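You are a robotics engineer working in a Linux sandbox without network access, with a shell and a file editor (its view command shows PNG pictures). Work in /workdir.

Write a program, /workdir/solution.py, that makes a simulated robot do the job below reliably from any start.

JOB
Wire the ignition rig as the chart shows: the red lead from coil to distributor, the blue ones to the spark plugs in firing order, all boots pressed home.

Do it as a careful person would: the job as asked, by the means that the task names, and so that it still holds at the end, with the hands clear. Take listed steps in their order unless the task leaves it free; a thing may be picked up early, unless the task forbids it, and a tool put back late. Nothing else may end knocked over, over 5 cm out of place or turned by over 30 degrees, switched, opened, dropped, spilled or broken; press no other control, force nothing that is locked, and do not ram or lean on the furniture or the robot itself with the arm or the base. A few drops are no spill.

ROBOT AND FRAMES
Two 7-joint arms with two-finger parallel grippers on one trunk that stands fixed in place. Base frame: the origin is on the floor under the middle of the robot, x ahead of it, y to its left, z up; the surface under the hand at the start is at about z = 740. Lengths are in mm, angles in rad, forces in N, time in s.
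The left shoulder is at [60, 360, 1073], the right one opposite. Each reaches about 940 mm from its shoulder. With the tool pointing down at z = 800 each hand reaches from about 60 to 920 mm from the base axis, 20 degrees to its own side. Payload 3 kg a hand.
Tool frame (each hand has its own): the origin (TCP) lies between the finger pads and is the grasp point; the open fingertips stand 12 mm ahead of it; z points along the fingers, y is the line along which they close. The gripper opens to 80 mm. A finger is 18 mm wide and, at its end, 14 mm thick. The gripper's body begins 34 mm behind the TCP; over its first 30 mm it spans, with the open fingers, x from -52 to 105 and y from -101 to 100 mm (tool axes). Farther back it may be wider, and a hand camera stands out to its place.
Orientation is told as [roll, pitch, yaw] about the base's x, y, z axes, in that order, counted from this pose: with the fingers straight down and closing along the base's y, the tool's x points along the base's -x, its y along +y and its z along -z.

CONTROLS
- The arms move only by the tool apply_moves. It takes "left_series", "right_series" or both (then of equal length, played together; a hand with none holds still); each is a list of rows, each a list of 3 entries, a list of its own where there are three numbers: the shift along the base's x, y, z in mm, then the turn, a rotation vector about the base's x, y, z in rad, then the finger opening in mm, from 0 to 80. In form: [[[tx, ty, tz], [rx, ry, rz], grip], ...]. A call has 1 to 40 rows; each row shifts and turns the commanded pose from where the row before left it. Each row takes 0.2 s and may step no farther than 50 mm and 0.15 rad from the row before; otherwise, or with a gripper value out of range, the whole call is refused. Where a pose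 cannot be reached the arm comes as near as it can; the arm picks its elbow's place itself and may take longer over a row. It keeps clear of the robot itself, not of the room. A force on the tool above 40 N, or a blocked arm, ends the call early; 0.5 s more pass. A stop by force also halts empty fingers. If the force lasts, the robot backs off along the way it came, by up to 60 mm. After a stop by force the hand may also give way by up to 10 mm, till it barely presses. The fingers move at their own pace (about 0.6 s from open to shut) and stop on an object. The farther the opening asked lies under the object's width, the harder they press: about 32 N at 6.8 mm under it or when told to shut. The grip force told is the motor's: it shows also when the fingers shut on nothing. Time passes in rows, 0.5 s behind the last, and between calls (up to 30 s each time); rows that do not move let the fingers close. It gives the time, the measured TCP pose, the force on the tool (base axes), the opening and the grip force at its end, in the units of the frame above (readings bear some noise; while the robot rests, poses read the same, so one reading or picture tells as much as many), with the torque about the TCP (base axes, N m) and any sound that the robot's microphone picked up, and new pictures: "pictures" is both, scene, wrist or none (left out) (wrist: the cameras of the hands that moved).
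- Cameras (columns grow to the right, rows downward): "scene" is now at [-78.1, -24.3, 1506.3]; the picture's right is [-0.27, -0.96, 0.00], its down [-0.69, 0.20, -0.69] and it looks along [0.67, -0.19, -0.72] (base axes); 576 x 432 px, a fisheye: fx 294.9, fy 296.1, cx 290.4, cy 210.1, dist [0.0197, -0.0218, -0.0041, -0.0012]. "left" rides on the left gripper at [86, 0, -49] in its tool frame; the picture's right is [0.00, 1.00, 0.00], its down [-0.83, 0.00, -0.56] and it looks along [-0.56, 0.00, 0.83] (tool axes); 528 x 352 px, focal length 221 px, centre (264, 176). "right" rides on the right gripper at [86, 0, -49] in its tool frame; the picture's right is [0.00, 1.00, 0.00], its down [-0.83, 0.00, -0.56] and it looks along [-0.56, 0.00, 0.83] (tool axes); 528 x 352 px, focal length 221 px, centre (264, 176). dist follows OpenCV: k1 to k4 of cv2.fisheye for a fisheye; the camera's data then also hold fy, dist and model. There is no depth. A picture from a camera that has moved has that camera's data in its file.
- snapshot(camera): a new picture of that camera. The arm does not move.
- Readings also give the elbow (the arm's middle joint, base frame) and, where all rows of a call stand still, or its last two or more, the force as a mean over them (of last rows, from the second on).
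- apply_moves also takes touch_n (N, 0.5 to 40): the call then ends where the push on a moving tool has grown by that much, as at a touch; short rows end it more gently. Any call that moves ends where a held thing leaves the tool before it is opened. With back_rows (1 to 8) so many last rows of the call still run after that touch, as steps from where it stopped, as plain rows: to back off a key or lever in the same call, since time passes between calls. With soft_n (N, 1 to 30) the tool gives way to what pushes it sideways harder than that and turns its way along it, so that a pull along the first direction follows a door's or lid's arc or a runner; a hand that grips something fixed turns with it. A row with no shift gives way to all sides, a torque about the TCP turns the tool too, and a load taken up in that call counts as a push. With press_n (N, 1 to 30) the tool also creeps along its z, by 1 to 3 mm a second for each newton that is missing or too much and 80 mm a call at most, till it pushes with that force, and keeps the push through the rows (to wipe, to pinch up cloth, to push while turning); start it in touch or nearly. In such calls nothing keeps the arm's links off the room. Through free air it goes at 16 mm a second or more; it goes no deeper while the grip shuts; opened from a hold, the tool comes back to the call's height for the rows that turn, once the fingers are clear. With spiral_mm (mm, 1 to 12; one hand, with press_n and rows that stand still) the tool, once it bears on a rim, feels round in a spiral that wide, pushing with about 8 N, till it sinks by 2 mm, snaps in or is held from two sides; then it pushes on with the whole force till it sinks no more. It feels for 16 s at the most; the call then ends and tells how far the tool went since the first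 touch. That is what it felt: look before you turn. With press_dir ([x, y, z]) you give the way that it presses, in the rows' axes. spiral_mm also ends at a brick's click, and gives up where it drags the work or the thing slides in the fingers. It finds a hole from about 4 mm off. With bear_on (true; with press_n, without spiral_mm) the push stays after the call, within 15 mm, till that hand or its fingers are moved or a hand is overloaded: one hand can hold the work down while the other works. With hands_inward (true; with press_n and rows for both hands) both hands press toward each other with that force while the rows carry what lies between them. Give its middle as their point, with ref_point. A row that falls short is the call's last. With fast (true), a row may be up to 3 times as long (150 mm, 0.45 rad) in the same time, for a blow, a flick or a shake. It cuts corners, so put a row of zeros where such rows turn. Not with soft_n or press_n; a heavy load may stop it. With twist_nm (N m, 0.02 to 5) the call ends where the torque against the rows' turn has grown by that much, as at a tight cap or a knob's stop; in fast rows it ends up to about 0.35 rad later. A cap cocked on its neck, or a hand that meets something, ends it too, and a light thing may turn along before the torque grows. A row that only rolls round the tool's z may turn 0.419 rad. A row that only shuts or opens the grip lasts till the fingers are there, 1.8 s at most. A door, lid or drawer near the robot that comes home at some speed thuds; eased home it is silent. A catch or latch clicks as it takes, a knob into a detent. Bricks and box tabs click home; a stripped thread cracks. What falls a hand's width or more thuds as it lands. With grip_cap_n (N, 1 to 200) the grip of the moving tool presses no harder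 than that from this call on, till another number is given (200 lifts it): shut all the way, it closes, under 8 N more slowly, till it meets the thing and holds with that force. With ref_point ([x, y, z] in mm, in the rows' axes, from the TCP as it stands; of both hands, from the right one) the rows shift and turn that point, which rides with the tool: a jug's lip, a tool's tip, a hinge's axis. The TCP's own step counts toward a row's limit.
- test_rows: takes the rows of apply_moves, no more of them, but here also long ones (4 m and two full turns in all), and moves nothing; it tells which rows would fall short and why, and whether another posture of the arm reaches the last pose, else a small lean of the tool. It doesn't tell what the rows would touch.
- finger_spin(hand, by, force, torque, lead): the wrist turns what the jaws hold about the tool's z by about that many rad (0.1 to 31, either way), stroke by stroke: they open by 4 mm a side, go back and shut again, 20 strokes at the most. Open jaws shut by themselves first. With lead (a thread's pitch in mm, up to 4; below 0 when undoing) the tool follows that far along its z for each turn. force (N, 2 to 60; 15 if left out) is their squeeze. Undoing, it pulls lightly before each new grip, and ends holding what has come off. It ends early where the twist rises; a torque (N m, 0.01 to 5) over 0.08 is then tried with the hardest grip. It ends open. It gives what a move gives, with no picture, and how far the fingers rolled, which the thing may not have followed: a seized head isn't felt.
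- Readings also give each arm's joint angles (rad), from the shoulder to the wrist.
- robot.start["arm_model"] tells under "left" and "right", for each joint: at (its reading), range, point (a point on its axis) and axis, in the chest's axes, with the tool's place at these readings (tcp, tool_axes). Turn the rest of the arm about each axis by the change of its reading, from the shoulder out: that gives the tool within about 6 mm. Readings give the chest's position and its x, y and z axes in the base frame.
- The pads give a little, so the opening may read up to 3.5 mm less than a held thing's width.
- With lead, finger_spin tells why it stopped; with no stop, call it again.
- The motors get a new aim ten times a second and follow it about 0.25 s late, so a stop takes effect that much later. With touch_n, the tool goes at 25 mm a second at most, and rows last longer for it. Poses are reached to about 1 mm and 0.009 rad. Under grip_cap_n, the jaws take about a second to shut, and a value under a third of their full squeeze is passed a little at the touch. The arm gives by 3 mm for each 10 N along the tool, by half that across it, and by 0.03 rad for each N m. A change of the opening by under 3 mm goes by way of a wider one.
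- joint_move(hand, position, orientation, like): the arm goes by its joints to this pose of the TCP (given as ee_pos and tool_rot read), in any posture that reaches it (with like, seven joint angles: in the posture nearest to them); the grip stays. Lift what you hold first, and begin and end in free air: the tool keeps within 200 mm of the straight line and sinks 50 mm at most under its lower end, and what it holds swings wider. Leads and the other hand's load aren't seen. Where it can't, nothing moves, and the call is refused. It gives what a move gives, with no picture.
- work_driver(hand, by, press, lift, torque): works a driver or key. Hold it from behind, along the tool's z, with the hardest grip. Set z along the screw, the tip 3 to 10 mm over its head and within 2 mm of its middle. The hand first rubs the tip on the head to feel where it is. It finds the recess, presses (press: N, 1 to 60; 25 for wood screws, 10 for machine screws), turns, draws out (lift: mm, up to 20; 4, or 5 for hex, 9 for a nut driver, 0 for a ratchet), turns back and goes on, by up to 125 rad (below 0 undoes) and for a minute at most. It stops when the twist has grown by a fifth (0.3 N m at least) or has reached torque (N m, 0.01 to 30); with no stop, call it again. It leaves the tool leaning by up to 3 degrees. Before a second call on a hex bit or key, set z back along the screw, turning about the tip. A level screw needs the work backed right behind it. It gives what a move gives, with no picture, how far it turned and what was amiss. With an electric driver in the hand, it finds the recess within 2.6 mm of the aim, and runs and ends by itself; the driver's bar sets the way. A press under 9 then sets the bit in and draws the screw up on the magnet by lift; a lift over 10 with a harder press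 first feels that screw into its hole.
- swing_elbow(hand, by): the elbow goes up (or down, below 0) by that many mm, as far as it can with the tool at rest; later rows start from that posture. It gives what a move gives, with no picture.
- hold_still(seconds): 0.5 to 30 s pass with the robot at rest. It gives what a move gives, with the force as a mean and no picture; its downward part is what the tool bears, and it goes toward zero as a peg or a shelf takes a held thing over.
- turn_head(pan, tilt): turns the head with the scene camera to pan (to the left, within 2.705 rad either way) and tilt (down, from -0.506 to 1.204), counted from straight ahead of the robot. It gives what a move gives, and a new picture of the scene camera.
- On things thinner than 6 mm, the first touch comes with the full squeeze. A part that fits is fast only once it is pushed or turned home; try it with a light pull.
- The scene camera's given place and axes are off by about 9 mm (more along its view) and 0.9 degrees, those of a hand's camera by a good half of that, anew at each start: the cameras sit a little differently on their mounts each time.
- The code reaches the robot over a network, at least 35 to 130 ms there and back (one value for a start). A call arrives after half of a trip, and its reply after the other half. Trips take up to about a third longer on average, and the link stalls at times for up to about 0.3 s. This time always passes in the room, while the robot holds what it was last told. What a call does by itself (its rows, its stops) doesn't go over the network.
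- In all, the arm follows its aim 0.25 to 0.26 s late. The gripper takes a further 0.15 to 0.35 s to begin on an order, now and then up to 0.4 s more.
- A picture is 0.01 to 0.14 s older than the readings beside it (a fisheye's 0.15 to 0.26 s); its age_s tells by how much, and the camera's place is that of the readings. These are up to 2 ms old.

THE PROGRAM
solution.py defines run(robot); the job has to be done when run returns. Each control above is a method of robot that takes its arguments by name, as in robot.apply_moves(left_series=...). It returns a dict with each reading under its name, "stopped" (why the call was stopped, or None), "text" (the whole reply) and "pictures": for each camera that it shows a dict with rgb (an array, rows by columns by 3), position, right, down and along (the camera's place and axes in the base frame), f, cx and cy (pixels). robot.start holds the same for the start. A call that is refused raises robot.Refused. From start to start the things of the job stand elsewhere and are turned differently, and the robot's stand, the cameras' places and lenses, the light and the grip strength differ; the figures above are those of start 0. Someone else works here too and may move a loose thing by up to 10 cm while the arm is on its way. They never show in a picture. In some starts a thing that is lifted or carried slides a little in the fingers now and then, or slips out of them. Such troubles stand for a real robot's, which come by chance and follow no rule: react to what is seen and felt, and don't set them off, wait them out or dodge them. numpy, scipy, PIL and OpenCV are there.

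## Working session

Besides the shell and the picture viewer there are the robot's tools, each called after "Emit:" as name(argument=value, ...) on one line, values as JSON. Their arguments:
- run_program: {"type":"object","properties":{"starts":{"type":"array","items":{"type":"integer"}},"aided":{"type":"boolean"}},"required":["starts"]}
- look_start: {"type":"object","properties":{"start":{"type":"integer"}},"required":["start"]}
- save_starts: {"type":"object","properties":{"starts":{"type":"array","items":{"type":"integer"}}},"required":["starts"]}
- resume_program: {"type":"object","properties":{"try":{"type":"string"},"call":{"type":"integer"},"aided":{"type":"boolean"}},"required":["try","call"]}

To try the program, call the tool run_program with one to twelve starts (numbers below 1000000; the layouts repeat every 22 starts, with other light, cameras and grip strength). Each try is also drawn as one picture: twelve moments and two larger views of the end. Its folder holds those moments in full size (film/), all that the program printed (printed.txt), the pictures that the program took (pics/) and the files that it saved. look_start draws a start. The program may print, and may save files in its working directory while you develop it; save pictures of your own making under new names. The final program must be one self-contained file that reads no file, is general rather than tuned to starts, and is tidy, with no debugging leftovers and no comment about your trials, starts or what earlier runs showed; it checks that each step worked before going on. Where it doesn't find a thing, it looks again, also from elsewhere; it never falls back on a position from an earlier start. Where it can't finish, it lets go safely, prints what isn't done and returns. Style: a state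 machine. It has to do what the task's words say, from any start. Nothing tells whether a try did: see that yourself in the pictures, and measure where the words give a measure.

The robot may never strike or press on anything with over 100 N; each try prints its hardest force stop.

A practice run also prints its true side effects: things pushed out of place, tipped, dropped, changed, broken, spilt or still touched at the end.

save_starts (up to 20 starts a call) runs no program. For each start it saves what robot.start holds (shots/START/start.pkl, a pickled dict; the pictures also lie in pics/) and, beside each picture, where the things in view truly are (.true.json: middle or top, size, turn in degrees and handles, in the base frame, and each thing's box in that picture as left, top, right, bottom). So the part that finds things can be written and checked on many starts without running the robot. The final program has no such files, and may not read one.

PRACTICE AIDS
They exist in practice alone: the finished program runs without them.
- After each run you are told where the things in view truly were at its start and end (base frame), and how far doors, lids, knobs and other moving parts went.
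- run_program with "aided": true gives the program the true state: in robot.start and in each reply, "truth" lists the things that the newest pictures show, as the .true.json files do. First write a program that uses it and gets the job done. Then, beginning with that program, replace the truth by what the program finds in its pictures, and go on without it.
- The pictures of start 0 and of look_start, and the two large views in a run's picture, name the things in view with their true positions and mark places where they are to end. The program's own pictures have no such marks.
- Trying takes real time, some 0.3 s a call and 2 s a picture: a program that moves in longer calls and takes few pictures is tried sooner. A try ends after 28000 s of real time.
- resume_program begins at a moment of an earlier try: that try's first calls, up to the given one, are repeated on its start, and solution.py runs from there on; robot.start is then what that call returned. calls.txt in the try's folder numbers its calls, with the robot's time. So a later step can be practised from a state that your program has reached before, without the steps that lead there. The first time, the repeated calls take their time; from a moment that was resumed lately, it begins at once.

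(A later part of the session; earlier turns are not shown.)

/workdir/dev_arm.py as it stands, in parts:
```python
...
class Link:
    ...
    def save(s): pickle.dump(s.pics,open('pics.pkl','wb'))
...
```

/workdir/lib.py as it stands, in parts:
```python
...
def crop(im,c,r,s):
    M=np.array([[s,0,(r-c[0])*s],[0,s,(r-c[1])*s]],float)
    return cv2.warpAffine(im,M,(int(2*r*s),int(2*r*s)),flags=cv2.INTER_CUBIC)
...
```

Emit:
run_program(starts=[168,169,170,171,172,173,174,175,176,177,178,179], aided=false)

```text
start 168: the program ran to its end; ended at 1490 s after 969 calls; force stops 0; side effects: none; picture: runs/066_start168/film.png
truly, at the start (base frame, mm): blue ignition lead middle [455.0, 144.0, 748.0]; black tower boot middle [555.0, 229.0, 764.0], turned 120.0 degrees; orange plug boot middle [540.0, 230.0, 749.0], turned 149.0 degrees; blue ignition lead middle [576.0, 50.0, 746.0]; black tower boot middle [701.0, 100.0, 749.0], turned -57.0 degrees; orange plug boot middle [663.0, 148.0, 748.0], turned -54.0 degrees; blue ignition lead middle [529.0, 57.0, 750.0]; black tower boot middle [627.0, -42.0, 749.0], turned -119.0 degrees; orange plug boot middle [666.0, 47.0, 750.0], turned -111.0 degrees; blue ignition lead middle [509.0, -156.0, 744.0]; black tower boot middle [642.0, -187.0, 749.0], turned -90.0 degrees; orange plug boot middle [634.0, -121.0, 748.0], turned -90.0 degrees; red ignition lead middle [580.0, -170.0, 750.0]; black tower boot middle [673.0, -263.0, 749.0], turned -120.0 degrees; black tower boot middle [706.0, -207.0, 749.0], turned -121.0 degrees; wiring chart middle [934.0, 61.0, 873.0], turned -85.0 degrees
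truly, at the end (base frame, mm): blue ignition lead middle [643.0, 11.0, 850.0]; black tower boot middle [734.0, -87.0, 860.0], turned -1.0 degrees; orange plug boot middle [710.0, 165.0, 785.0], turned -88.0 degrees; blue ignition lead middle [644.0, -8.0, 863.0]; black tower boot middle [734.0, -132.0, 860.0], turned 174.0 degrees; orange plug boot middle [710.0, 119.0, 785.0], turned -90.0 degrees; blue ignition lead middle [657.0, -63.0, 865.0]; black tower boot middle [779.0, -132.0, 860.0], turned 170.0 degrees; orange plug boot middle [710.0, 27.0, 785.0], turned -90.0 degrees; blue ignition lead middle [684.0, -11.0, 857.0]; black tower boot middle [779.0, -86.0, 861.0], turned 16.0 degrees; orange plug boot middle [710.0, 73.0, 785.0], turned -90.0 degrees; red ignition lead middle [649.0, -153.0, 861.0]; black tower boot middle [757.0, -110.0, 860.0], turned 176.0 degrees; black tower boot middle [717.0, -230.0, 785.0], turned -90.0 degrees
All five leads are wired and pressed home.

start 169: the program ran to its end; ended at 1501 s after 956 calls; force stops 0; side effects: none; picture: runs/066_start169/film.png
truly, at the start (base frame, mm): blue ignition lead middle [342.0, 256.0, 744.0]; black tower boot middle [476.0, 226.0, 749.0], turned -89.0 degrees; orange plug boot middle [467.0, 292.0, 748.0], turned -89.0 degrees; blue ignition lead middle [304.0, 9.0, 744.0]; black tower boot middle [435.0, 28.0, 749.0], turned -67.0 degrees; orange plug boot middle [415.0, 77.0, 748.0], turned -72.0 degrees; blue ignition lead middle [403.0, 105.0, 747.0]; black tower boot middle [528.0, 58.0, 749.0], turned -100.0 degrees; orange plug boot middle [532.0, 124.0, 748.0], turned -100.0 degrees; blue ignition lead middle [348.0, -60.0, 748.0]; black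 tower boot middle [456.0, -145.0, 749.0], turned -116.0 degrees; orange plug boot middle [471.0, -90.0, 748.0], turned -120.0 degrees; red ignition lead middle [395.0, -166.0, 744.0]; black tower boot middle [490.0, -247.0, 749.0], turned -128.0 degrees; black tower boot middle [530.0, -195.0, 749.0], turned -128.0 degrees; car battery middle [810.0, -450.0, 835.0], turned -96.0 degrees
truly, at the end (base frame, mm): blue ignition lead middle [508.0, -14.0, 860.0]; black tower boot middle [629.0, -82.0, 860.0], turned 159.0 degrees; orange plug boot middle [560.0, 77.0, 785.0], turned -90.0 degrees; blue ignition lead middle [493.0, 41.0, 860.0]; black tower boot middle [584.0, -82.0, 860.0], turned 171.0 degrees; orange plug boot middle [560.0, 169.0, 785.0], turned -90.0 degrees; blue ignition lead middle [534.0, 33.0, 846.0]; black tower boot middle [630.0, -37.0, 860.0], turned -2.0 degrees; orange plug boot middle [560.0, 123.0, 785.0], turned -90.0 degrees; blue ignition lead middle [492.0, 61.0, 845.0]; black tower boot middle [584.0, -37.0, 861.0], turned -15.0 degrees; orange plug boot middle [560.0, 214.0, 785.0], turned -88.0 degrees; red ignition lead middle [502.0, -112.0, 871.0]; black tower boot middle [607.0, -60.0, 860.0], turned -177.0 degrees; black tower boot middle [567.0, -180.0, 785.0], turned -91.0 degrees
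carry: the fingers stand 0.1 mm apart, not 16
carry: the fingers stand 0.1 mm apart, not 16
All five leads are wired and pressed home.

start 170: the program ran to its end; ended at 1349 s after 878 calls; force stops 0; side effects: none; picture: runs/066_start170/film.png
truly, at the start (base frame, mm): blue ignition lead middle [434.0, 208.0, 744.0]; black tower boot middle [567.0, 242.0, 749.0], turned -62.0 degrees; orange plug boot middle [530.0, 297.0, 748.0], turned -62.0 degrees; blue ignition lead middle [280.0, -43.0, 744.0]; black tower boot middle [417.0, -41.0, 749.0], turned -76.0 degrees; orange plug boot middle [394.0, 21.0, 748.0], turned -76.0 degrees; blue ignition lead middle [396.0, -35.0, 746.0]; black tower boot middle [527.0, -63.0, 749.0], turned -92.0 degrees; orange plug boot middle [523.0, 3.0, 748.0], turned -92.0 degrees; blue ignition lead middle [279.0, -174.0, 746.0]; black tower boot middle [407.0, -166.0, 757.0], turned 83.0 degrees; orange plug boot middle [399.0, -147.0, 749.0], turned 113.0 degrees; red ignition lead middle [316.0, -281.0, 744.0]; black tower boot middle [450.0, -305.0, 749.0], turned -89.0 degrees; black tower boot middle [440.0, -260.0, 749.0], turned -97.0 degrees; car battery middle [810.0, -500.0, 835.0], turned -96.0 degrees
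truly, at the end (base frame, mm): blue ignition lead middle [537.0, -17.0, 852.0]; black tower boot middle [629.0, -87.0, 860.0], turned 12.0 degrees; orange plug boot middle [560.0, 73.0, 785.0], turned -90.0 degrees; blue ignition lead middle [493.0, -9.0, 859.0]; black tower boot middle [584.0, -132.0, 860.0], turned 174.0 degrees; orange plug boot middle [560.0, 119.0, 785.0], turned -90.0 degrees; blue ignition lead middle [507.0, -66.0, 865.0]; black tower boot middle [629.0, -132.0, 860.0], turned 169.0 degrees; orange plug boot middle [560.0, 27.0, 785.0], turned -90.0 degrees; blue ignition lead middle [496.0, 9.0, 845.0]; black tower boot middle [584.0, -87.0, 860.0], turned 15.0 degrees; orange plug boot middle [560.0, 165.0, 785.0], turned -88.0 degrees; red ignition lead middle [499.0, -149.0, 862.0]; black tower boot middle [607.0, -110.0, 860.0], turned 179.0 degrees; black tower boot middle [567.0, -230.0, 785.0], turned -91.0 degrees
All five leads are wired and pressed home.

start 171: the program ran to its end; ended at 1453 s after 955 calls; force stops 0; side effects: none; picture: runs/066_start171/film.png
truly, at the start (base frame, mm): blue ignition lead middle [425.0, 229.0, 744.0]; black tower boot middle [551.0, 177.0, 749.0], turned -98.0 degrees; orange plug boot middle [554.0, 244.0, 748.0], turned -99.0 degrees; blue ignition lead middle [464.0, 58.0, 744.0]; black tower boot middle [599.0, 42.0, 749.0], turned -83.0 degrees; orange plug boot middle [585.0, 106.0, 748.0], turned -83.0 degrees; blue ignition lead middle [431.0, -44.0, 744.0]; black tower boot middle [562.0, -83.0, 749.0], turned -93.0 degrees; orange plug boot middle [559.0, -16.0, 748.0], turned -93.0 degrees; blue ignition lead middle [581.0, -211.0, 745.0];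 black tower boot middle [595.0, -77.0, 750.0], turned 161.0 degrees; orange plug boot middle [637.0, -96.0, 749.0], turned 169.0 degrees; red ignition lead middle [635.0, -391.0, 744.0]; black tower boot middle [693.0, -277.0, 749.0], turned -13.0 degrees; black tower boot middle [660.0, -261.0, 749.0], turned -24.0 degrees; wiring chart middle [905.0, 105.0, 873.0], turned -91.0 degrees
truly, at the end (base frame, mm): blue ignition lead middle [607.0, -62.0, 866.0]; black tower boot middle [729.0, -132.0, 860.0], turned 169.0 degrees; orange plug boot middle [660.0, 27.0, 785.0], turned -90.0 degrees; blue ignition lead middle [636.0, -12.0, 855.0]; black tower boot middle [729.0, -87.0, 860.0], turned 9.0 degrees; orange plug boot middle [660.0, 73.0, 785.0], turned -90.0 degrees; blue ignition lead middle [593.0, 12.0, 848.0]; black tower boot middle [684.0, -87.0, 861.0], turned -2.0 degrees; orange plug boot middle [660.0, 165.0, 785.0], turned -88.0 degrees; blue ignition lead middle [593.0, -8.0, 862.0]; black tower boot middle [684.0, -132.0, 860.0], turned 177.0 degrees; orange plug boot middle [660.0, 119.0, 785.0], turned -89.0 degrees; red ignition lead middle [599.0, -141.0, 859.0]; black tower boot middle [707.0, -110.0, 860.0], turned 175.0 degrees; black tower boot middle [667.0, -229.0, 785.0], turned -92.0 degrees
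carry: stopped (right hand): the held thing left the tool; the commanded pose is now the measured one
All five leads are wired and pressed home.

start 172: the program ran to its end; ended at 1390 s after 899 calls; force stops 0; side effects: none; picture: runs/066_start172/film.png
truly, at the start (base frame, mm): blue ignition lead middle [545.0, 255.0, 744.0]; black tower boot middle [648.0, 165.0, 749.0], turned -117.0 degrees; orange plug boot middle [673.0, 227.0, 748.0], turned -117.0 degrees; blue ignition lead middle [440.0, 107.0, 746.0]; black tower boot middle [565.0, 75.0, 749.0], turned 68.0 degrees; orange plug boot middle [562.0, 125.0, 750.0], turned 105.0 degrees; blue ignition lead middle [520.0, 14.0, 744.0]; black tower boot middle [632.0, -65.0, 749.0], turned -113.0 degrees; orange plug boot middle [648.0, -1.0, 748.0], turned -112.0 degrees; blue ignition lead middle [472.0, -184.0, 744.0]; black tower boot middle [611.0, -196.0, 749.0], turned -83.0 degrees; orange plug boot middle [589.0, -133.0, 748.0], turned -83.0 degrees; red ignition lead middle [413.0, -292.0, 744.0]; black tower boot middle [544.0, -312.0, 749.0], turned -85.0 degrees; black tower boot middle [540.0, -250.0, 749.0], turned -85.0 degrees; wiring chart middle [896.0, 104.0, 873.0], turned -89.0 degrees
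truly, at the end (base frame, mm): blue ignition lead middle [608.0, -63.0, 864.0]; black tower boot middle [729.0, -132.0, 860.0], turned 159.0 degrees; orange plug boot middle [660.0, 27.0, 785.0], turned -90.0 degrees; blue ignition lead middle [593.0, 12.0, 848.0]; black tower boot middle [684.0, -87.0, 860.0], turned -2.0 degrees; orange plug boot middle [660.0, 164.0, 785.0], turned -88.0 degrees; blue ignition lead middle [593.0, -8.0, 862.0]; black tower boot middle [684.0, -132.0, 860.0], turned 174.0 degrees; orange plug boot middle [660.0, 119.0, 785.0], turned -89.0 degrees; blue ignition lead middle [635.0, -13.0, 853.0]; black tower boot middle [729.0, -87.0, 860.0], turned 12.0 degrees; orange plug boot middle [660.0, 73.0, 785.0], turned -90.0 degrees; red ignition lead middle [599.0, -145.0, 861.0]; black tower boot middle [707.0, -110.0, 860.0], turned 175.0 degrees; black tower boot middle [667.0, -230.0, 785.0], turned -91.0 degrees
All five leads are wired and pressed home.

start 173: the program ran to its end; ended at 1240 s after 783 calls; force stops 0; side effects: none; picture: runs/066_start173/film.png
truly, at the start (base frame, mm): blue ignition lead middle [499.0, 244.0, 744.0]; black tower boot middle [636.0, 247.0, 749.0], turned -75.0 degrees; orange plug boot middle [612.0, 309.0, 748.0], turned -75.0 degrees; blue ignition lead middle [403.0, 75.0, 744.0]; black tower boot middle [538.0, 94.0, 749.0], turned -69.0 degrees; orange plug boot middle [508.0, 153.0, 748.0], turned -69.0 degrees; blue ignition lead middle [517.0, 68.0, 746.0]; black tower boot middle [652.0, 43.0, 750.0], turned -79.0 degrees; orange plug boot middle [633.0, 106.0, 748.0], turned -79.0 degrees; blue ignition lead middle [464.0, -122.0, 744.0]; black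 tower boot middle [598.0, -96.0, 749.0], turned -65.0 degrees; orange plug boot middle [567.0, -42.0, 748.0], turned -68.0 degrees; red ignition lead middle [391.0, -234.0, 746.0]; black tower boot middle [520.0, -258.0, 750.0], turned 66.0 degrees; black tower boot middle [504.0, -300.0, 750.0], turned 73.0 degrees; car battery middle [910.0, -450.0, 835.0], turned -96.0 degrees
truly, at the end (base frame, mm): blue ignition lead middle [607.0, -15.0, 863.0]; black tower boot middle [729.0, -82.0, 860.0], turned 165.0 degrees; orange plug boot middle [660.0, 77.0, 785.0], turned -90.0 degrees; blue ignition lead middle [593.0, 44.0, 863.0]; black tower boot middle [684.0, -82.0, 860.0], turned 170.0 degrees; orange plug boot middle [660.0, 169.0, 785.0], turned -90.0 degrees; blue ignition lead middle [635.0, 48.0, 851.0]; black tower boot middle [730.0, -37.0, 860.0], turned 13.0 degrees; orange plug boot middle [660.0, 123.0, 785.0], turned -90.0 degrees; blue ignition lead middle [591.0, 63.0, 851.0]; black tower boot middle [684.0, -37.0, 860.0], turned 11.0 degrees; orange plug boot middle [660.0, 215.0, 785.0], turned -88.0 degrees; red ignition lead middle [600.0, -93.0, 862.0]; black tower boot middle [667.0, -179.0, 785.0], turned 87.0 degrees; black tower boot middle [707.0, -60.0, 860.0], turned -4.0 degrees
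All five leads are wired and pressed home.

start 174: the program ran to its end; ended at 1402 s after 918 calls; force stops 0; side effects: none; picture: runs/066_start174/film.png
truly, at the start (base frame, mm): blue ignition lead middle [498.0, 368.0, 744.0]; black tower boot middle [611.0, 291.0, 749.0], turned -111.0 degrees; orange plug boot middle [628.0, 355.0, 748.0], turned -111.0 degrees; blue ignition lead middle [425.0, 111.0, 744.0]; black tower boot middle [561.0, 121.0, 749.0], turned -72.0 degrees; orange plug boot middle [534.0, 181.0, 748.0], turned -72.0 degrees; blue ignition lead middle [433.0, -20.0, 744.0]; black tower boot middle [567.0, 10.0, 749.0], turned -64.0 degrees; orange plug boot middle [532.0, 66.0, 748.0], turned -64.0 degrees; blue ignition lead middle [417.0, -128.0, 747.0]; black tower boot middle [550.0, -121.0, 750.0], turned -75.0 degrees; orange plug boot middle [537.0, -85.0, 748.0], turned -84.0 degrees; red ignition lead middle [408.0, -179.0, 746.0]; black tower boot middle [505.0, -265.0, 749.0], turned -118.0 degrees; black tower boot middle [528.0, -233.0, 749.0], turned -127.0 degrees; wiring chart middle [845.0, 67.0, 873.0], turned -84.0 degrees
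truly, at the end (base frame, mm): blue ignition lead middle [584.0, 37.0, 854.0]; black tower boot middle [679.0, -37.0, 860.0], turned 14.0 degrees; orange plug boot middle [610.0, 123.0, 785.0], turned -90.0 degrees; blue ignition lead middle [557.0, -15.0, 862.0]; black tower boot middle [679.0, -82.0, 860.0], turned 162.0 degrees; orange plug boot middle [610.0, 77.0, 785.0], turned -90.0 degrees; blue ignition lead middle [543.0, 62.0, 849.0]; black tower boot middle [634.0, -37.0, 861.0], turned -1.0 degrees; orange plug boot middle [610.0, 214.0, 785.0], turned -88.0 degrees; blue ignition lead middle [543.0, 41.0, 863.0]; black tower boot middle [634.0, -82.0, 860.0], turned 178.0 degrees; orange plug boot middle [610.0, 169.0, 785.0], turned -90.0 degrees; red ignition lead middle [548.0, -93.0, 861.0]; black tower boot middle [617.0, -179.0, 785.0], turned 89.0 degrees; black tower boot middle [656.0, -60.0, 861.0], turned -1.0 degrees
carry: stopped (left hand): the held thing left the tool; the commanded pose is now the measured one
All five leads are wired and pressed home.

start 175: the program ran to its end; ended at 1389 s after 870 calls; force stops 0; side effects: none; picture: runs/066_start175/film.png
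truly, at the start (base frame, mm): blue ignition lead middle [443.0, 274.0, 744.0]; black tower boot middle [563.0, 208.0, 749.0], turned -105.0 degrees; orange plug boot middle [574.0, 274.0, 748.0], turned -105.0 degrees; blue ignition lead middle [392.0, 96.0, 744.0]; black tower boot middle [527.0, 73.0, 749.0], turned -86.0 degrees; orange plug boot middle [516.0, 138.0, 748.0], turned -86.0 degrees; blue ignition lead middle [385.0, -59.0, 744.0]; black tower boot middle [522.0, -62.0, 749.0], turned -78.0 degrees; orange plug boot middle [501.0, 1.0, 748.0], turned -78.0 degrees; blue ignition lead middle [454.0, -189.0, 744.0]; black tower boot middle [587.0, -171.0, 749.0], turned -67.0 degrees; orange plug boot middle [563.0, -119.0, 748.0], turned -72.0 degrees; red ignition lead middle [450.0, -277.0, 750.0]; black tower boot middle [559.0, -342.0, 750.0], turned 50.0 degrees; black tower boot middle [569.0, -318.0, 751.0], turned 80.0 degrees; wiring chart middle [832.0, 29.0, 873.0], turned -90.0 degrees
truly, at the end (base frame, mm): blue ignition lead middle [558.0, -65.0, 862.0]; black tower boot middle [679.0, -132.0, 860.0], turned 160.0 degrees; orange plug boot middle [610.0, 27.0, 785.0], turned -90.0 degrees; blue ignition lead middle [586.0, -16.0, 854.0]; black tower boot middle [679.0, -87.0, 860.0], turned 12.0 degrees; orange plug boot middle [610.0, 73.0, 785.0], turned -90.0 degrees; blue ignition lead middle [544.0, 10.0, 847.0]; black tower boot middle [634.0, -87.0, 860.0], turned -2.0 degrees; orange plug boot middle [610.0, 164.0, 785.0], turned -88.0 degrees; blue ignition lead middle [544.0, -9.0, 862.0]; black tower boot middle [634.0, -132.0, 860.0], turned 174.0 degrees; orange plug boot middle [610.0, 119.0, 785.0], turned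 -90.0 degrees; red ignition lead middle [550.0, -145.0, 861.0]; black tower boot middle [617.0, -230.0, 785.0], turned 89.0 degrees; black tower boot middle [657.0, -110.0, 860.0], turned -7.0 degrees
All five leads are wired and pressed home.

start 176: the program ran to its end; ended at 1574 s after 1048 calls; force stops 0; side effects: none; picture: runs/066_start176/film.png
truly, at the start (base frame, mm): blue ignition lead middle [499.0, 115.0, 744.0]; black tower boot middle [636.0, 128.0, 749.0], turned -71.0 degrees; orange plug boot middle [608.0, 188.0, 748.0], turned -71.0 degrees; blue ignition lead middle [431.0, 33.0, 747.0]; black tower boot middle [559.0, 16.0, 755.0], turned 72.0 degrees; orange plug boot middle [554.0, 37.0, 750.0], turned 103.0 degrees; blue ignition lead middle [429.0, -164.0, 746.0]; black tower boot middle [564.0, -164.0, 749.0], turned -77.0 degrees; orange plug boot middle [547.0, -114.0, 748.0], turned -81.0 degrees; blue ignition lead middle [424.0, -234.0, 746.0]; black tower boot middle [543.0, -297.0, 749.0], turned -106.0 degrees; orange plug boot middle [546.0, -264.0, 749.0], turned -118.0 degrees; red ignition lead middle [543.0, -404.0, 744.0]; black tower boot middle [649.0, -486.0, 749.0], turned -114.0 degrees; black tower boot middle [675.0, -426.0, 749.0], turned -114.0 degrees
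truly, at the end (base frame, mm): blue ignition lead middle [584.0, -111.0, 853.0]; black tower boot middle [679.0, -187.0, 860.0], turned 16.0 degrees; orange plug boot middle [610.0, -27.0, 785.0], turned -90.0 degrees; blue ignition lead middle [542.0, -89.0, 847.0]; black tower boot middle [634.0, -187.0, 860.0], turned -1.0 degrees; orange plug boot middle [610.0, 64.0, 785.0], turned -88.0 degrees; blue ignition lead middle [558.0, -163.0, 864.0]; black tower boot middle [679.0, -232.0, 860.0], turned 159.0 degrees; orange plug boot middle [610.0, -73.0, 785.0], turned -90.0 degrees; blue ignition lead middle [543.0, -107.0, 861.0]; black tower boot middle [634.0, -232.0, 860.0], turned 172.0 degrees; orange plug boot middle [610.0, 19.0, 785.0], turned -90.0 degrees; red ignition lead middle [549.0, -242.0, 860.0]; black tower boot middle [657.0, -210.0, 860.0], turned 178.0 degrees; black tower boot middle [617.0, -330.0, 785.0], turned -91.0 degrees
carry: stopped (right hand): the held thing left the tool; the commanded pose is now the measured one
All five leads are wired and pressed home.

start 177: the program ran to its end; ended at 1578 s after 984 calls; force stops 0; side effects: none; picture: runs/066_start177/film.png
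truly, at the start (base frame, mm): blue ignition lead middle [289.0, 136.0, 744.0]; black tower boot middle [424.0, 158.0, 749.0], turned -67.0 degrees; orange plug boot middle [392.0, 216.0, 748.0], turned -67.0 degrees; blue ignition lead middle [308.0, -26.0, 746.0]; black tower boot middle [447.0, -34.0, 749.0], turned -78.0 degrees; orange plug boot middle [418.0, 50.0, 750.0], turned -71.0 degrees; blue ignition lead middle [423.0, 37.0, 744.0]; black tower boot middle [540.0, -34.0, 749.0], turned -108.0 degrees; orange plug boot middle [553.0, 31.0, 748.0], turned -108.0 degrees; blue ignition lead middle [398.0, -218.0, 746.0]; black tower boot middle [530.0, -187.0, 749.0], turned -64.0 degrees; orange plug boot middle [499.0, -136.0, 748.0], turned -65.0 degrees; red ignition lead middle [436.0, -283.0, 747.0]; black tower boot middle [533.0, -376.0, 749.0], turned -122.0 degrees; black tower boot middle [557.0, -329.0, 750.0], turned -124.0 degrees; wiring chart middle [794.0, 55.0, 873.0], turned -97.0 degrees
truly, at the end (base frame, mm): blue ignition lead middle [493.0, 12.0, 849.0]; black tower boot middle [584.0, -87.0, 860.0], turned -10.0 degrees; orange plug boot middle [560.0, 165.0, 785.0], turned -88.0 degrees; blue ignition lead middle [539.0, -10.0, 855.0]; black tower boot middle [629.0, -87.0, 860.0], turned 2.0 degrees; orange plug boot middle [560.0, 73.0, 785.0], turned -90.0 degrees; blue ignition lead middle [508.0, -64.0, 864.0]; black tower boot middle [629.0, -132.0, 860.0], turned 162.0 degrees; orange plug boot middle [560.0, 27.0, 785.0], turned -90.0 degrees; blue ignition lead middle [494.0, -8.0, 862.0]; black tower boot middle [585.0, -132.0, 860.0], turned 176.0 degrees; orange plug boot middle [560.0, 119.0, 785.0], turned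 -90.0 degrees; red ignition lead middle [499.0, -150.0, 858.0]; black tower boot middle [606.0, -110.0, 860.0], turned 175.0 degrees; black tower boot middle [567.0, -230.0, 785.0], turned -90.0 degrees
carry: stopped (left hand): the held thing left the tool; the commanded pose is now the measured one
carry: stopped (left hand): the held thing left the tool; the commanded pose is now the measured one
All five leads are wired and pressed home.

start 178: the program ran to its end; ended at 1173 s after 746 calls; force stops 0; side effects: none; picture: runs/066_start178/film.png
truly, at the start (base frame, mm): blue ignition lead middle [332.0, 336.0, 744.0]; black tower boot middle [419.0, 231.0, 749.0], turned -127.0 degrees; orange plug boot middle [453.0, 288.0, 748.0], turned -127.0 degrees; blue ignition lead middle [391.0, 133.0, 744.0]; black tower boot middle [524.0, 101.0, 749.0], turned -90.0 degrees; orange plug boot middle [517.0, 167.0, 748.0], turned -90.0 degrees; blue ignition lead middle [327.0, 11.0, 744.0]; black tower boot middle [459.0, -22.0, 749.0], turned -90.0 degrees; orange plug boot middle [453.0, 44.0, 748.0], turned -90.0 degrees; blue ignition lead middle [386.0, -114.0, 744.0]; black tower boot middle [518.0, -149.0, 749.0], turned -91.0 degrees; orange plug boot middle [513.0, -83.0, 748.0], turned -91.0 degrees; red ignition lead middle [446.0, -316.0, 744.0]; black tower boot middle [580.0, -308.0, 749.0], turned -72.0 degrees; black tower boot middle [560.0, -245.0, 749.0], turned -72.0 degrees; wiring chart middle [800.0, 78.0, 873.0], turned -87.0 degrees
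truly, at the end (base frame, mm): blue ignition lead middle [508.0, -12.0, 868.0]; black tower boot middle [629.0, -82.0, 860.0], turned 170.0 degrees; orange plug boot middle [560.0, 77.0, 785.0], turned -90.0 degrees; blue ignition lead middle [493.0, 43.0, 862.0]; black tower boot middle [584.0, -82.0, 860.0], turned 174.0 degrees; orange plug boot middle [560.0, 169.0, 785.0], turned -90.0 degrees; blue ignition lead middle [532.0, 38.0, 854.0]; black tower boot middle [629.0, -37.0, 860.0], turned 25.0 degrees; orange plug boot middle [560.0, 123.0, 785.0], turned -90.0 degrees; blue ignition lead middle [493.0, 62.0, 848.0]; black tower boot middle [584.0, -37.0, 860.0], turned 2.0 degrees; orange plug boot middle [560.0, 215.0, 785.0], turned -88.0 degrees; red ignition lead middle [499.0, -92.0, 859.0]; black tower boot middle [607.0, -60.0, 860.0], turned 179.0 degrees; black tower boot middle [567.0, -180.0, 785.0], turned -90.0 degrees
All five leads are wired and pressed home.

start 179: the program ran to its end; ended at 1268 s after 826 calls; force stops 0; side effects: none; picture: runs/066_start179/film.png
truly, at the start (base frame, mm): blue ignition lead middle [358.0, 255.0, 744.0]; black tower boot middle [494.0, 255.0, 749.0], turned -76.0 degrees; orange plug boot middle [472.0, 318.0, 748.0], turned -76.0 degrees; blue ignition lead middle [457.0, 203.0, 744.0]; black tower boot middle [585.0, 194.0, 749.0], turned -92.0 degrees; orange plug boot middle [581.0, 260.0, 748.0], turned -91.0 degrees; blue ignition lead middle [458.0, 94.0, 744.0]; black tower boot middle [590.0, 60.0, 749.0], turned -91.0 degrees; orange plug boot middle [585.0, 126.0, 748.0], turned -91.0 degrees; blue ignition lead middle [493.0, -54.0, 744.0]; black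 tower boot middle [628.0, -75.0, 749.0], turned -85.0 degrees; orange plug boot middle [615.0, -10.0, 748.0], turned -85.0 degrees; red ignition lead middle [421.0, -226.0, 744.0]; black tower boot middle [550.0, -189.0, 749.0], turned -60.0 degrees; black tower boot middle [516.0, -132.0, 749.0], turned -60.0 degrees; wiring chart middle [868.0, 186.0, 873.0], turned -92.0 degrees
truly, at the end (base frame, mm): blue ignition lead middle [608.0, 38.0, 866.0]; black tower boot middle [729.0, -32.0, 860.0], turned 171.0 degrees; orange plug boot middle [660.0, 127.0, 785.0], turned -90.0 degrees; blue ignition lead middle [590.0, 83.0, 855.0]; black tower boot middle [684.0, -32.0, 860.0], turned -180.0 degrees; orange plug boot middle [660.0, 219.0, 785.0], turned -90.0 degrees; blue ignition lead middle [637.0, 84.0, 853.0]; black tower boot middle [729.0, 13.0, 860.0], turned 9.0 degrees; orange plug boot middle [660.0, 173.0, 785.0], turned -90.0 degrees; blue ignition lead middle [595.0, 112.0, 848.0]; black tower boot middle [684.0, 13.0, 860.0], turned -1.0 degrees; orange plug boot middle [660.0, 265.0, 785.0], turned -88.0 degrees; red ignition lead middle [600.0, -45.0, 859.0]; black tower boot middle [707.0, -10.0, 860.0], turned 177.0 degrees; black tower boot middle [667.0, -130.0, 785.0], turned -90.0 degrees
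All five leads are wired and pressed home.
```

```bash
cd /workdir; for d in runs/065_* runs/066_*; do n=$(grep -vc "^All five" $d/printed.txt); if [ "$n" != 0 ]; then echo "== $d"; grep -v "^All five" $d/printed.txt; fi; done; grep -n "WIRING" -B2 -A3 solution.py | head -40; ls runs/066_start179/pics | head -30; ls runs/066_start179/film; ls *.png | head -50; md5sum solution.py
```

```text
== runs/065_start159
carry: stopped (left hand): the held thing left the tool; the commanded pose is now the measured one
== runs/065_start162
view left out: the left camera cannot get to [ 707. -168. 1040.]
== runs/065_start163
seat: the boot does not go home on the near left
== runs/065_start164
carry: stopped in row 4 (right hand): the arm was blocked (arm near the robot's body); the commanded pose is now the measured one
== runs/066_start169
carry: the fingers stand 0.1 mm apart, not 16
carry: the fingers stand 0.1 mm apart, not 16
== runs/066_start171
carry: stopped (right hand): the held thing left the tool; the commanded pose is now the measured one
== runs/066_start174
carry: stopped (left hand): the held thing left the tool; the commanded pose is now the measured one
== runs/066_start176
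carry: stopped (right hand): the held thing left the tool; the commanded pose is now the measured one
== runs/066_start177
carry: stopped (left hand): the held thing left the tool; the commanded pose is now the measured one
carry: stopped (left hand): the held thing left the tool; the commanded pose is now the measured one
199-LEAD_LENGTH = 535.0  # from mouth to mouth
200-# The chart: the coil feeds the centre tower, and the others follow clockwise in the firing order 1-3-4-2.
201:WIRING = {"coil": "centre", "plug 1": "near left", "plug 3": "far left", "plug 4": "far right", "plug 2": "near right"}
202:PARTNER = {tower: name for name, tower in WIRING.items()}
203-
204-
205-@dataclass(frozen=True)
--
1329-                self.setbacks += 1
1330-                state = State.RECOVER
1331:        undone = ["%s to the %s tower" % pair for pair in WIRING.items() if not (self.seated - set(self.ajar)).issuperset(pair)]
1332-        print("Not done: " + "; ".join(undone) if undone else "All five leads are wired and pressed home.")
1333-
1334-    # -- helpers
--
1388-        errands = Errands(self.rig, self.leads, self.obstacles(None), self.misses)
1389-        groups = [(-30, errands.anew(end)) for lead in self.leads for end in (lead, lead.reversed()) if end.boot.post in self.ajar]
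1390:        name = next((name for name in ("coil", "centre", "plug 2", "plug 4", "plug 3", "plug 1", *WIRING.values())
1391-                     if name not in self.seated), None)
1392:        if name in WIRING:
1393-            groups += self.options_for_loose_leads(errands, name)
1394-        for lead in self.leads:
1395-            x, y, z = self.rig.frame.local(lead.far_boot.middle)
--
1397-                groups.append((0, errands.back_to_plug(lead)))
1398-            elif lead.boot.post and not lead.far_boot.post and (lead.far_boot.seen or z < 80):
1399:                if WIRING[lead.boot.post] == name:
1400-                    groups += [(0, errands.to_tower(lead.reversed(), name)), (13, errands.to_free_spot(lead.reversed()))]
1401-                elif name in Rig.PLUGS and x > -190 and y > 90:  # it has sprung back in front of the plugs
1402-                    groups.append((-5, errands.to_free_spot(lead.reversed())))
000_left.json
000_left.png
000_right.json
000_right.png
000_scene.json
000_scene.png
009_left.json
009_left.png
011_left.json
011_left.png
016_right.json
016_right.png
019_right.json
019_right.png
025_left.json
025_left.png
027_left.json
027_left.png
030_left.json
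030_left.png
032_left.json
032_left.png
034_left.json
034_left.png
037_left.json
037_left.png
039_left.json
039_left.png
044_right.json
044_right.png
00_0s.png
01_36s.png
02_86s.png
03_130s.png
04_209s.png
05_297s.png
06_453s.png
07_635s.png
08_785s.png
09_918s.png
10_1128s.png
11_1268s.png
c0175d6090e2f090e8ce85a90983bebb  solution.pyls: cannot access '*.png': No such file or directory
```

View /workdir/runs/066_start179/film.png

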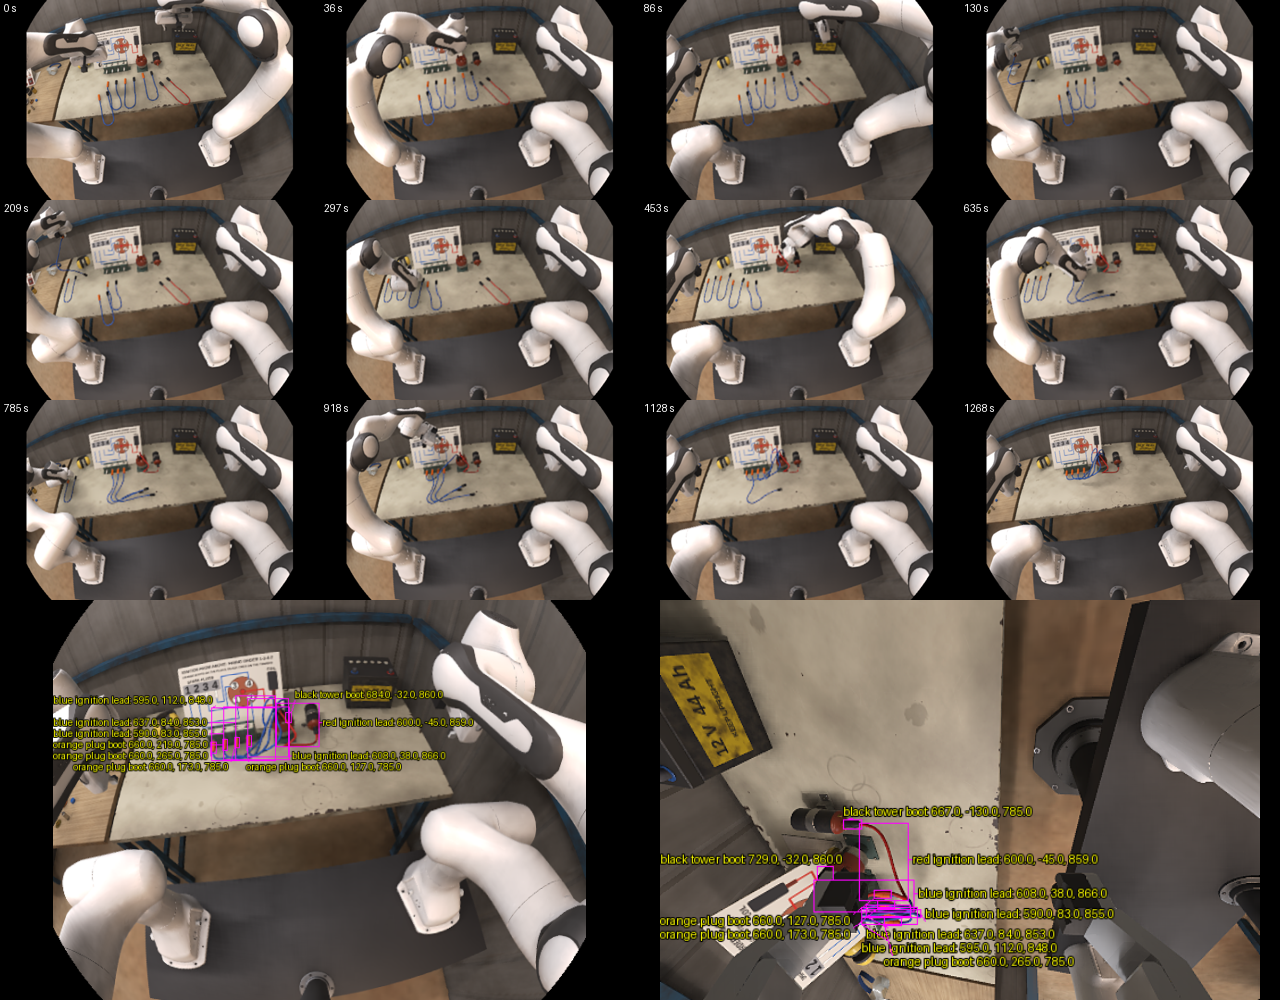

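```bash
cd /workdir; python3 -c "
from PIL import Image
a=Image.open('runs/066_start179/film/02_86s.png'); b=Image.open('runs/065_start164/film/02_82s.png'); c=Image.open('runs/065_start164/film/11_1341s.png')
print(a.size)
s=a.size[0]/576
def cr(i,x,y,w=180,h=160): return i.crop((int(x*s),int(y*s),int((x+w)*s),int((y+h)*s))).resize((w*4,h*4),Image.LANCZOS)
o=Image.new('RGB',(1440,640)); o.paste(cr(b,120,170),(0,0)); o.paste(cr(c,120,170),(720,0)); o.save('/tmp/chart_check.png')
"
```

```text
(640, 400)
```

View /tmp/chart_check.png

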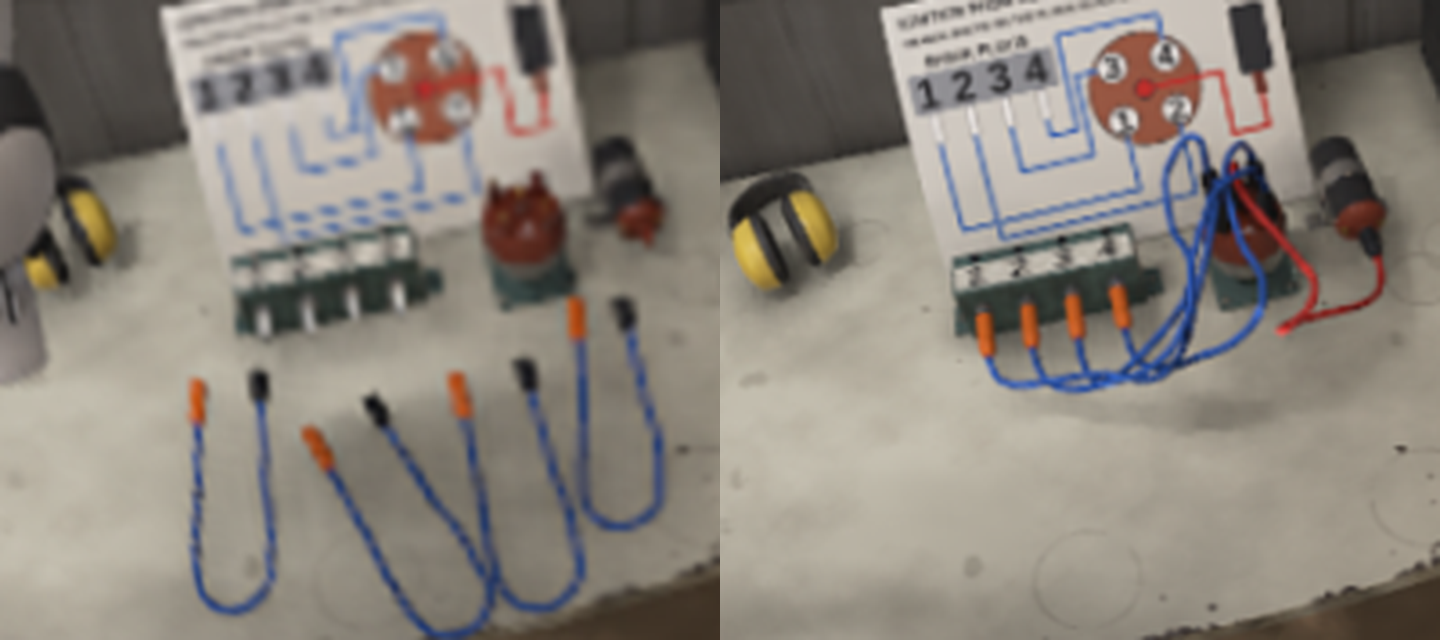

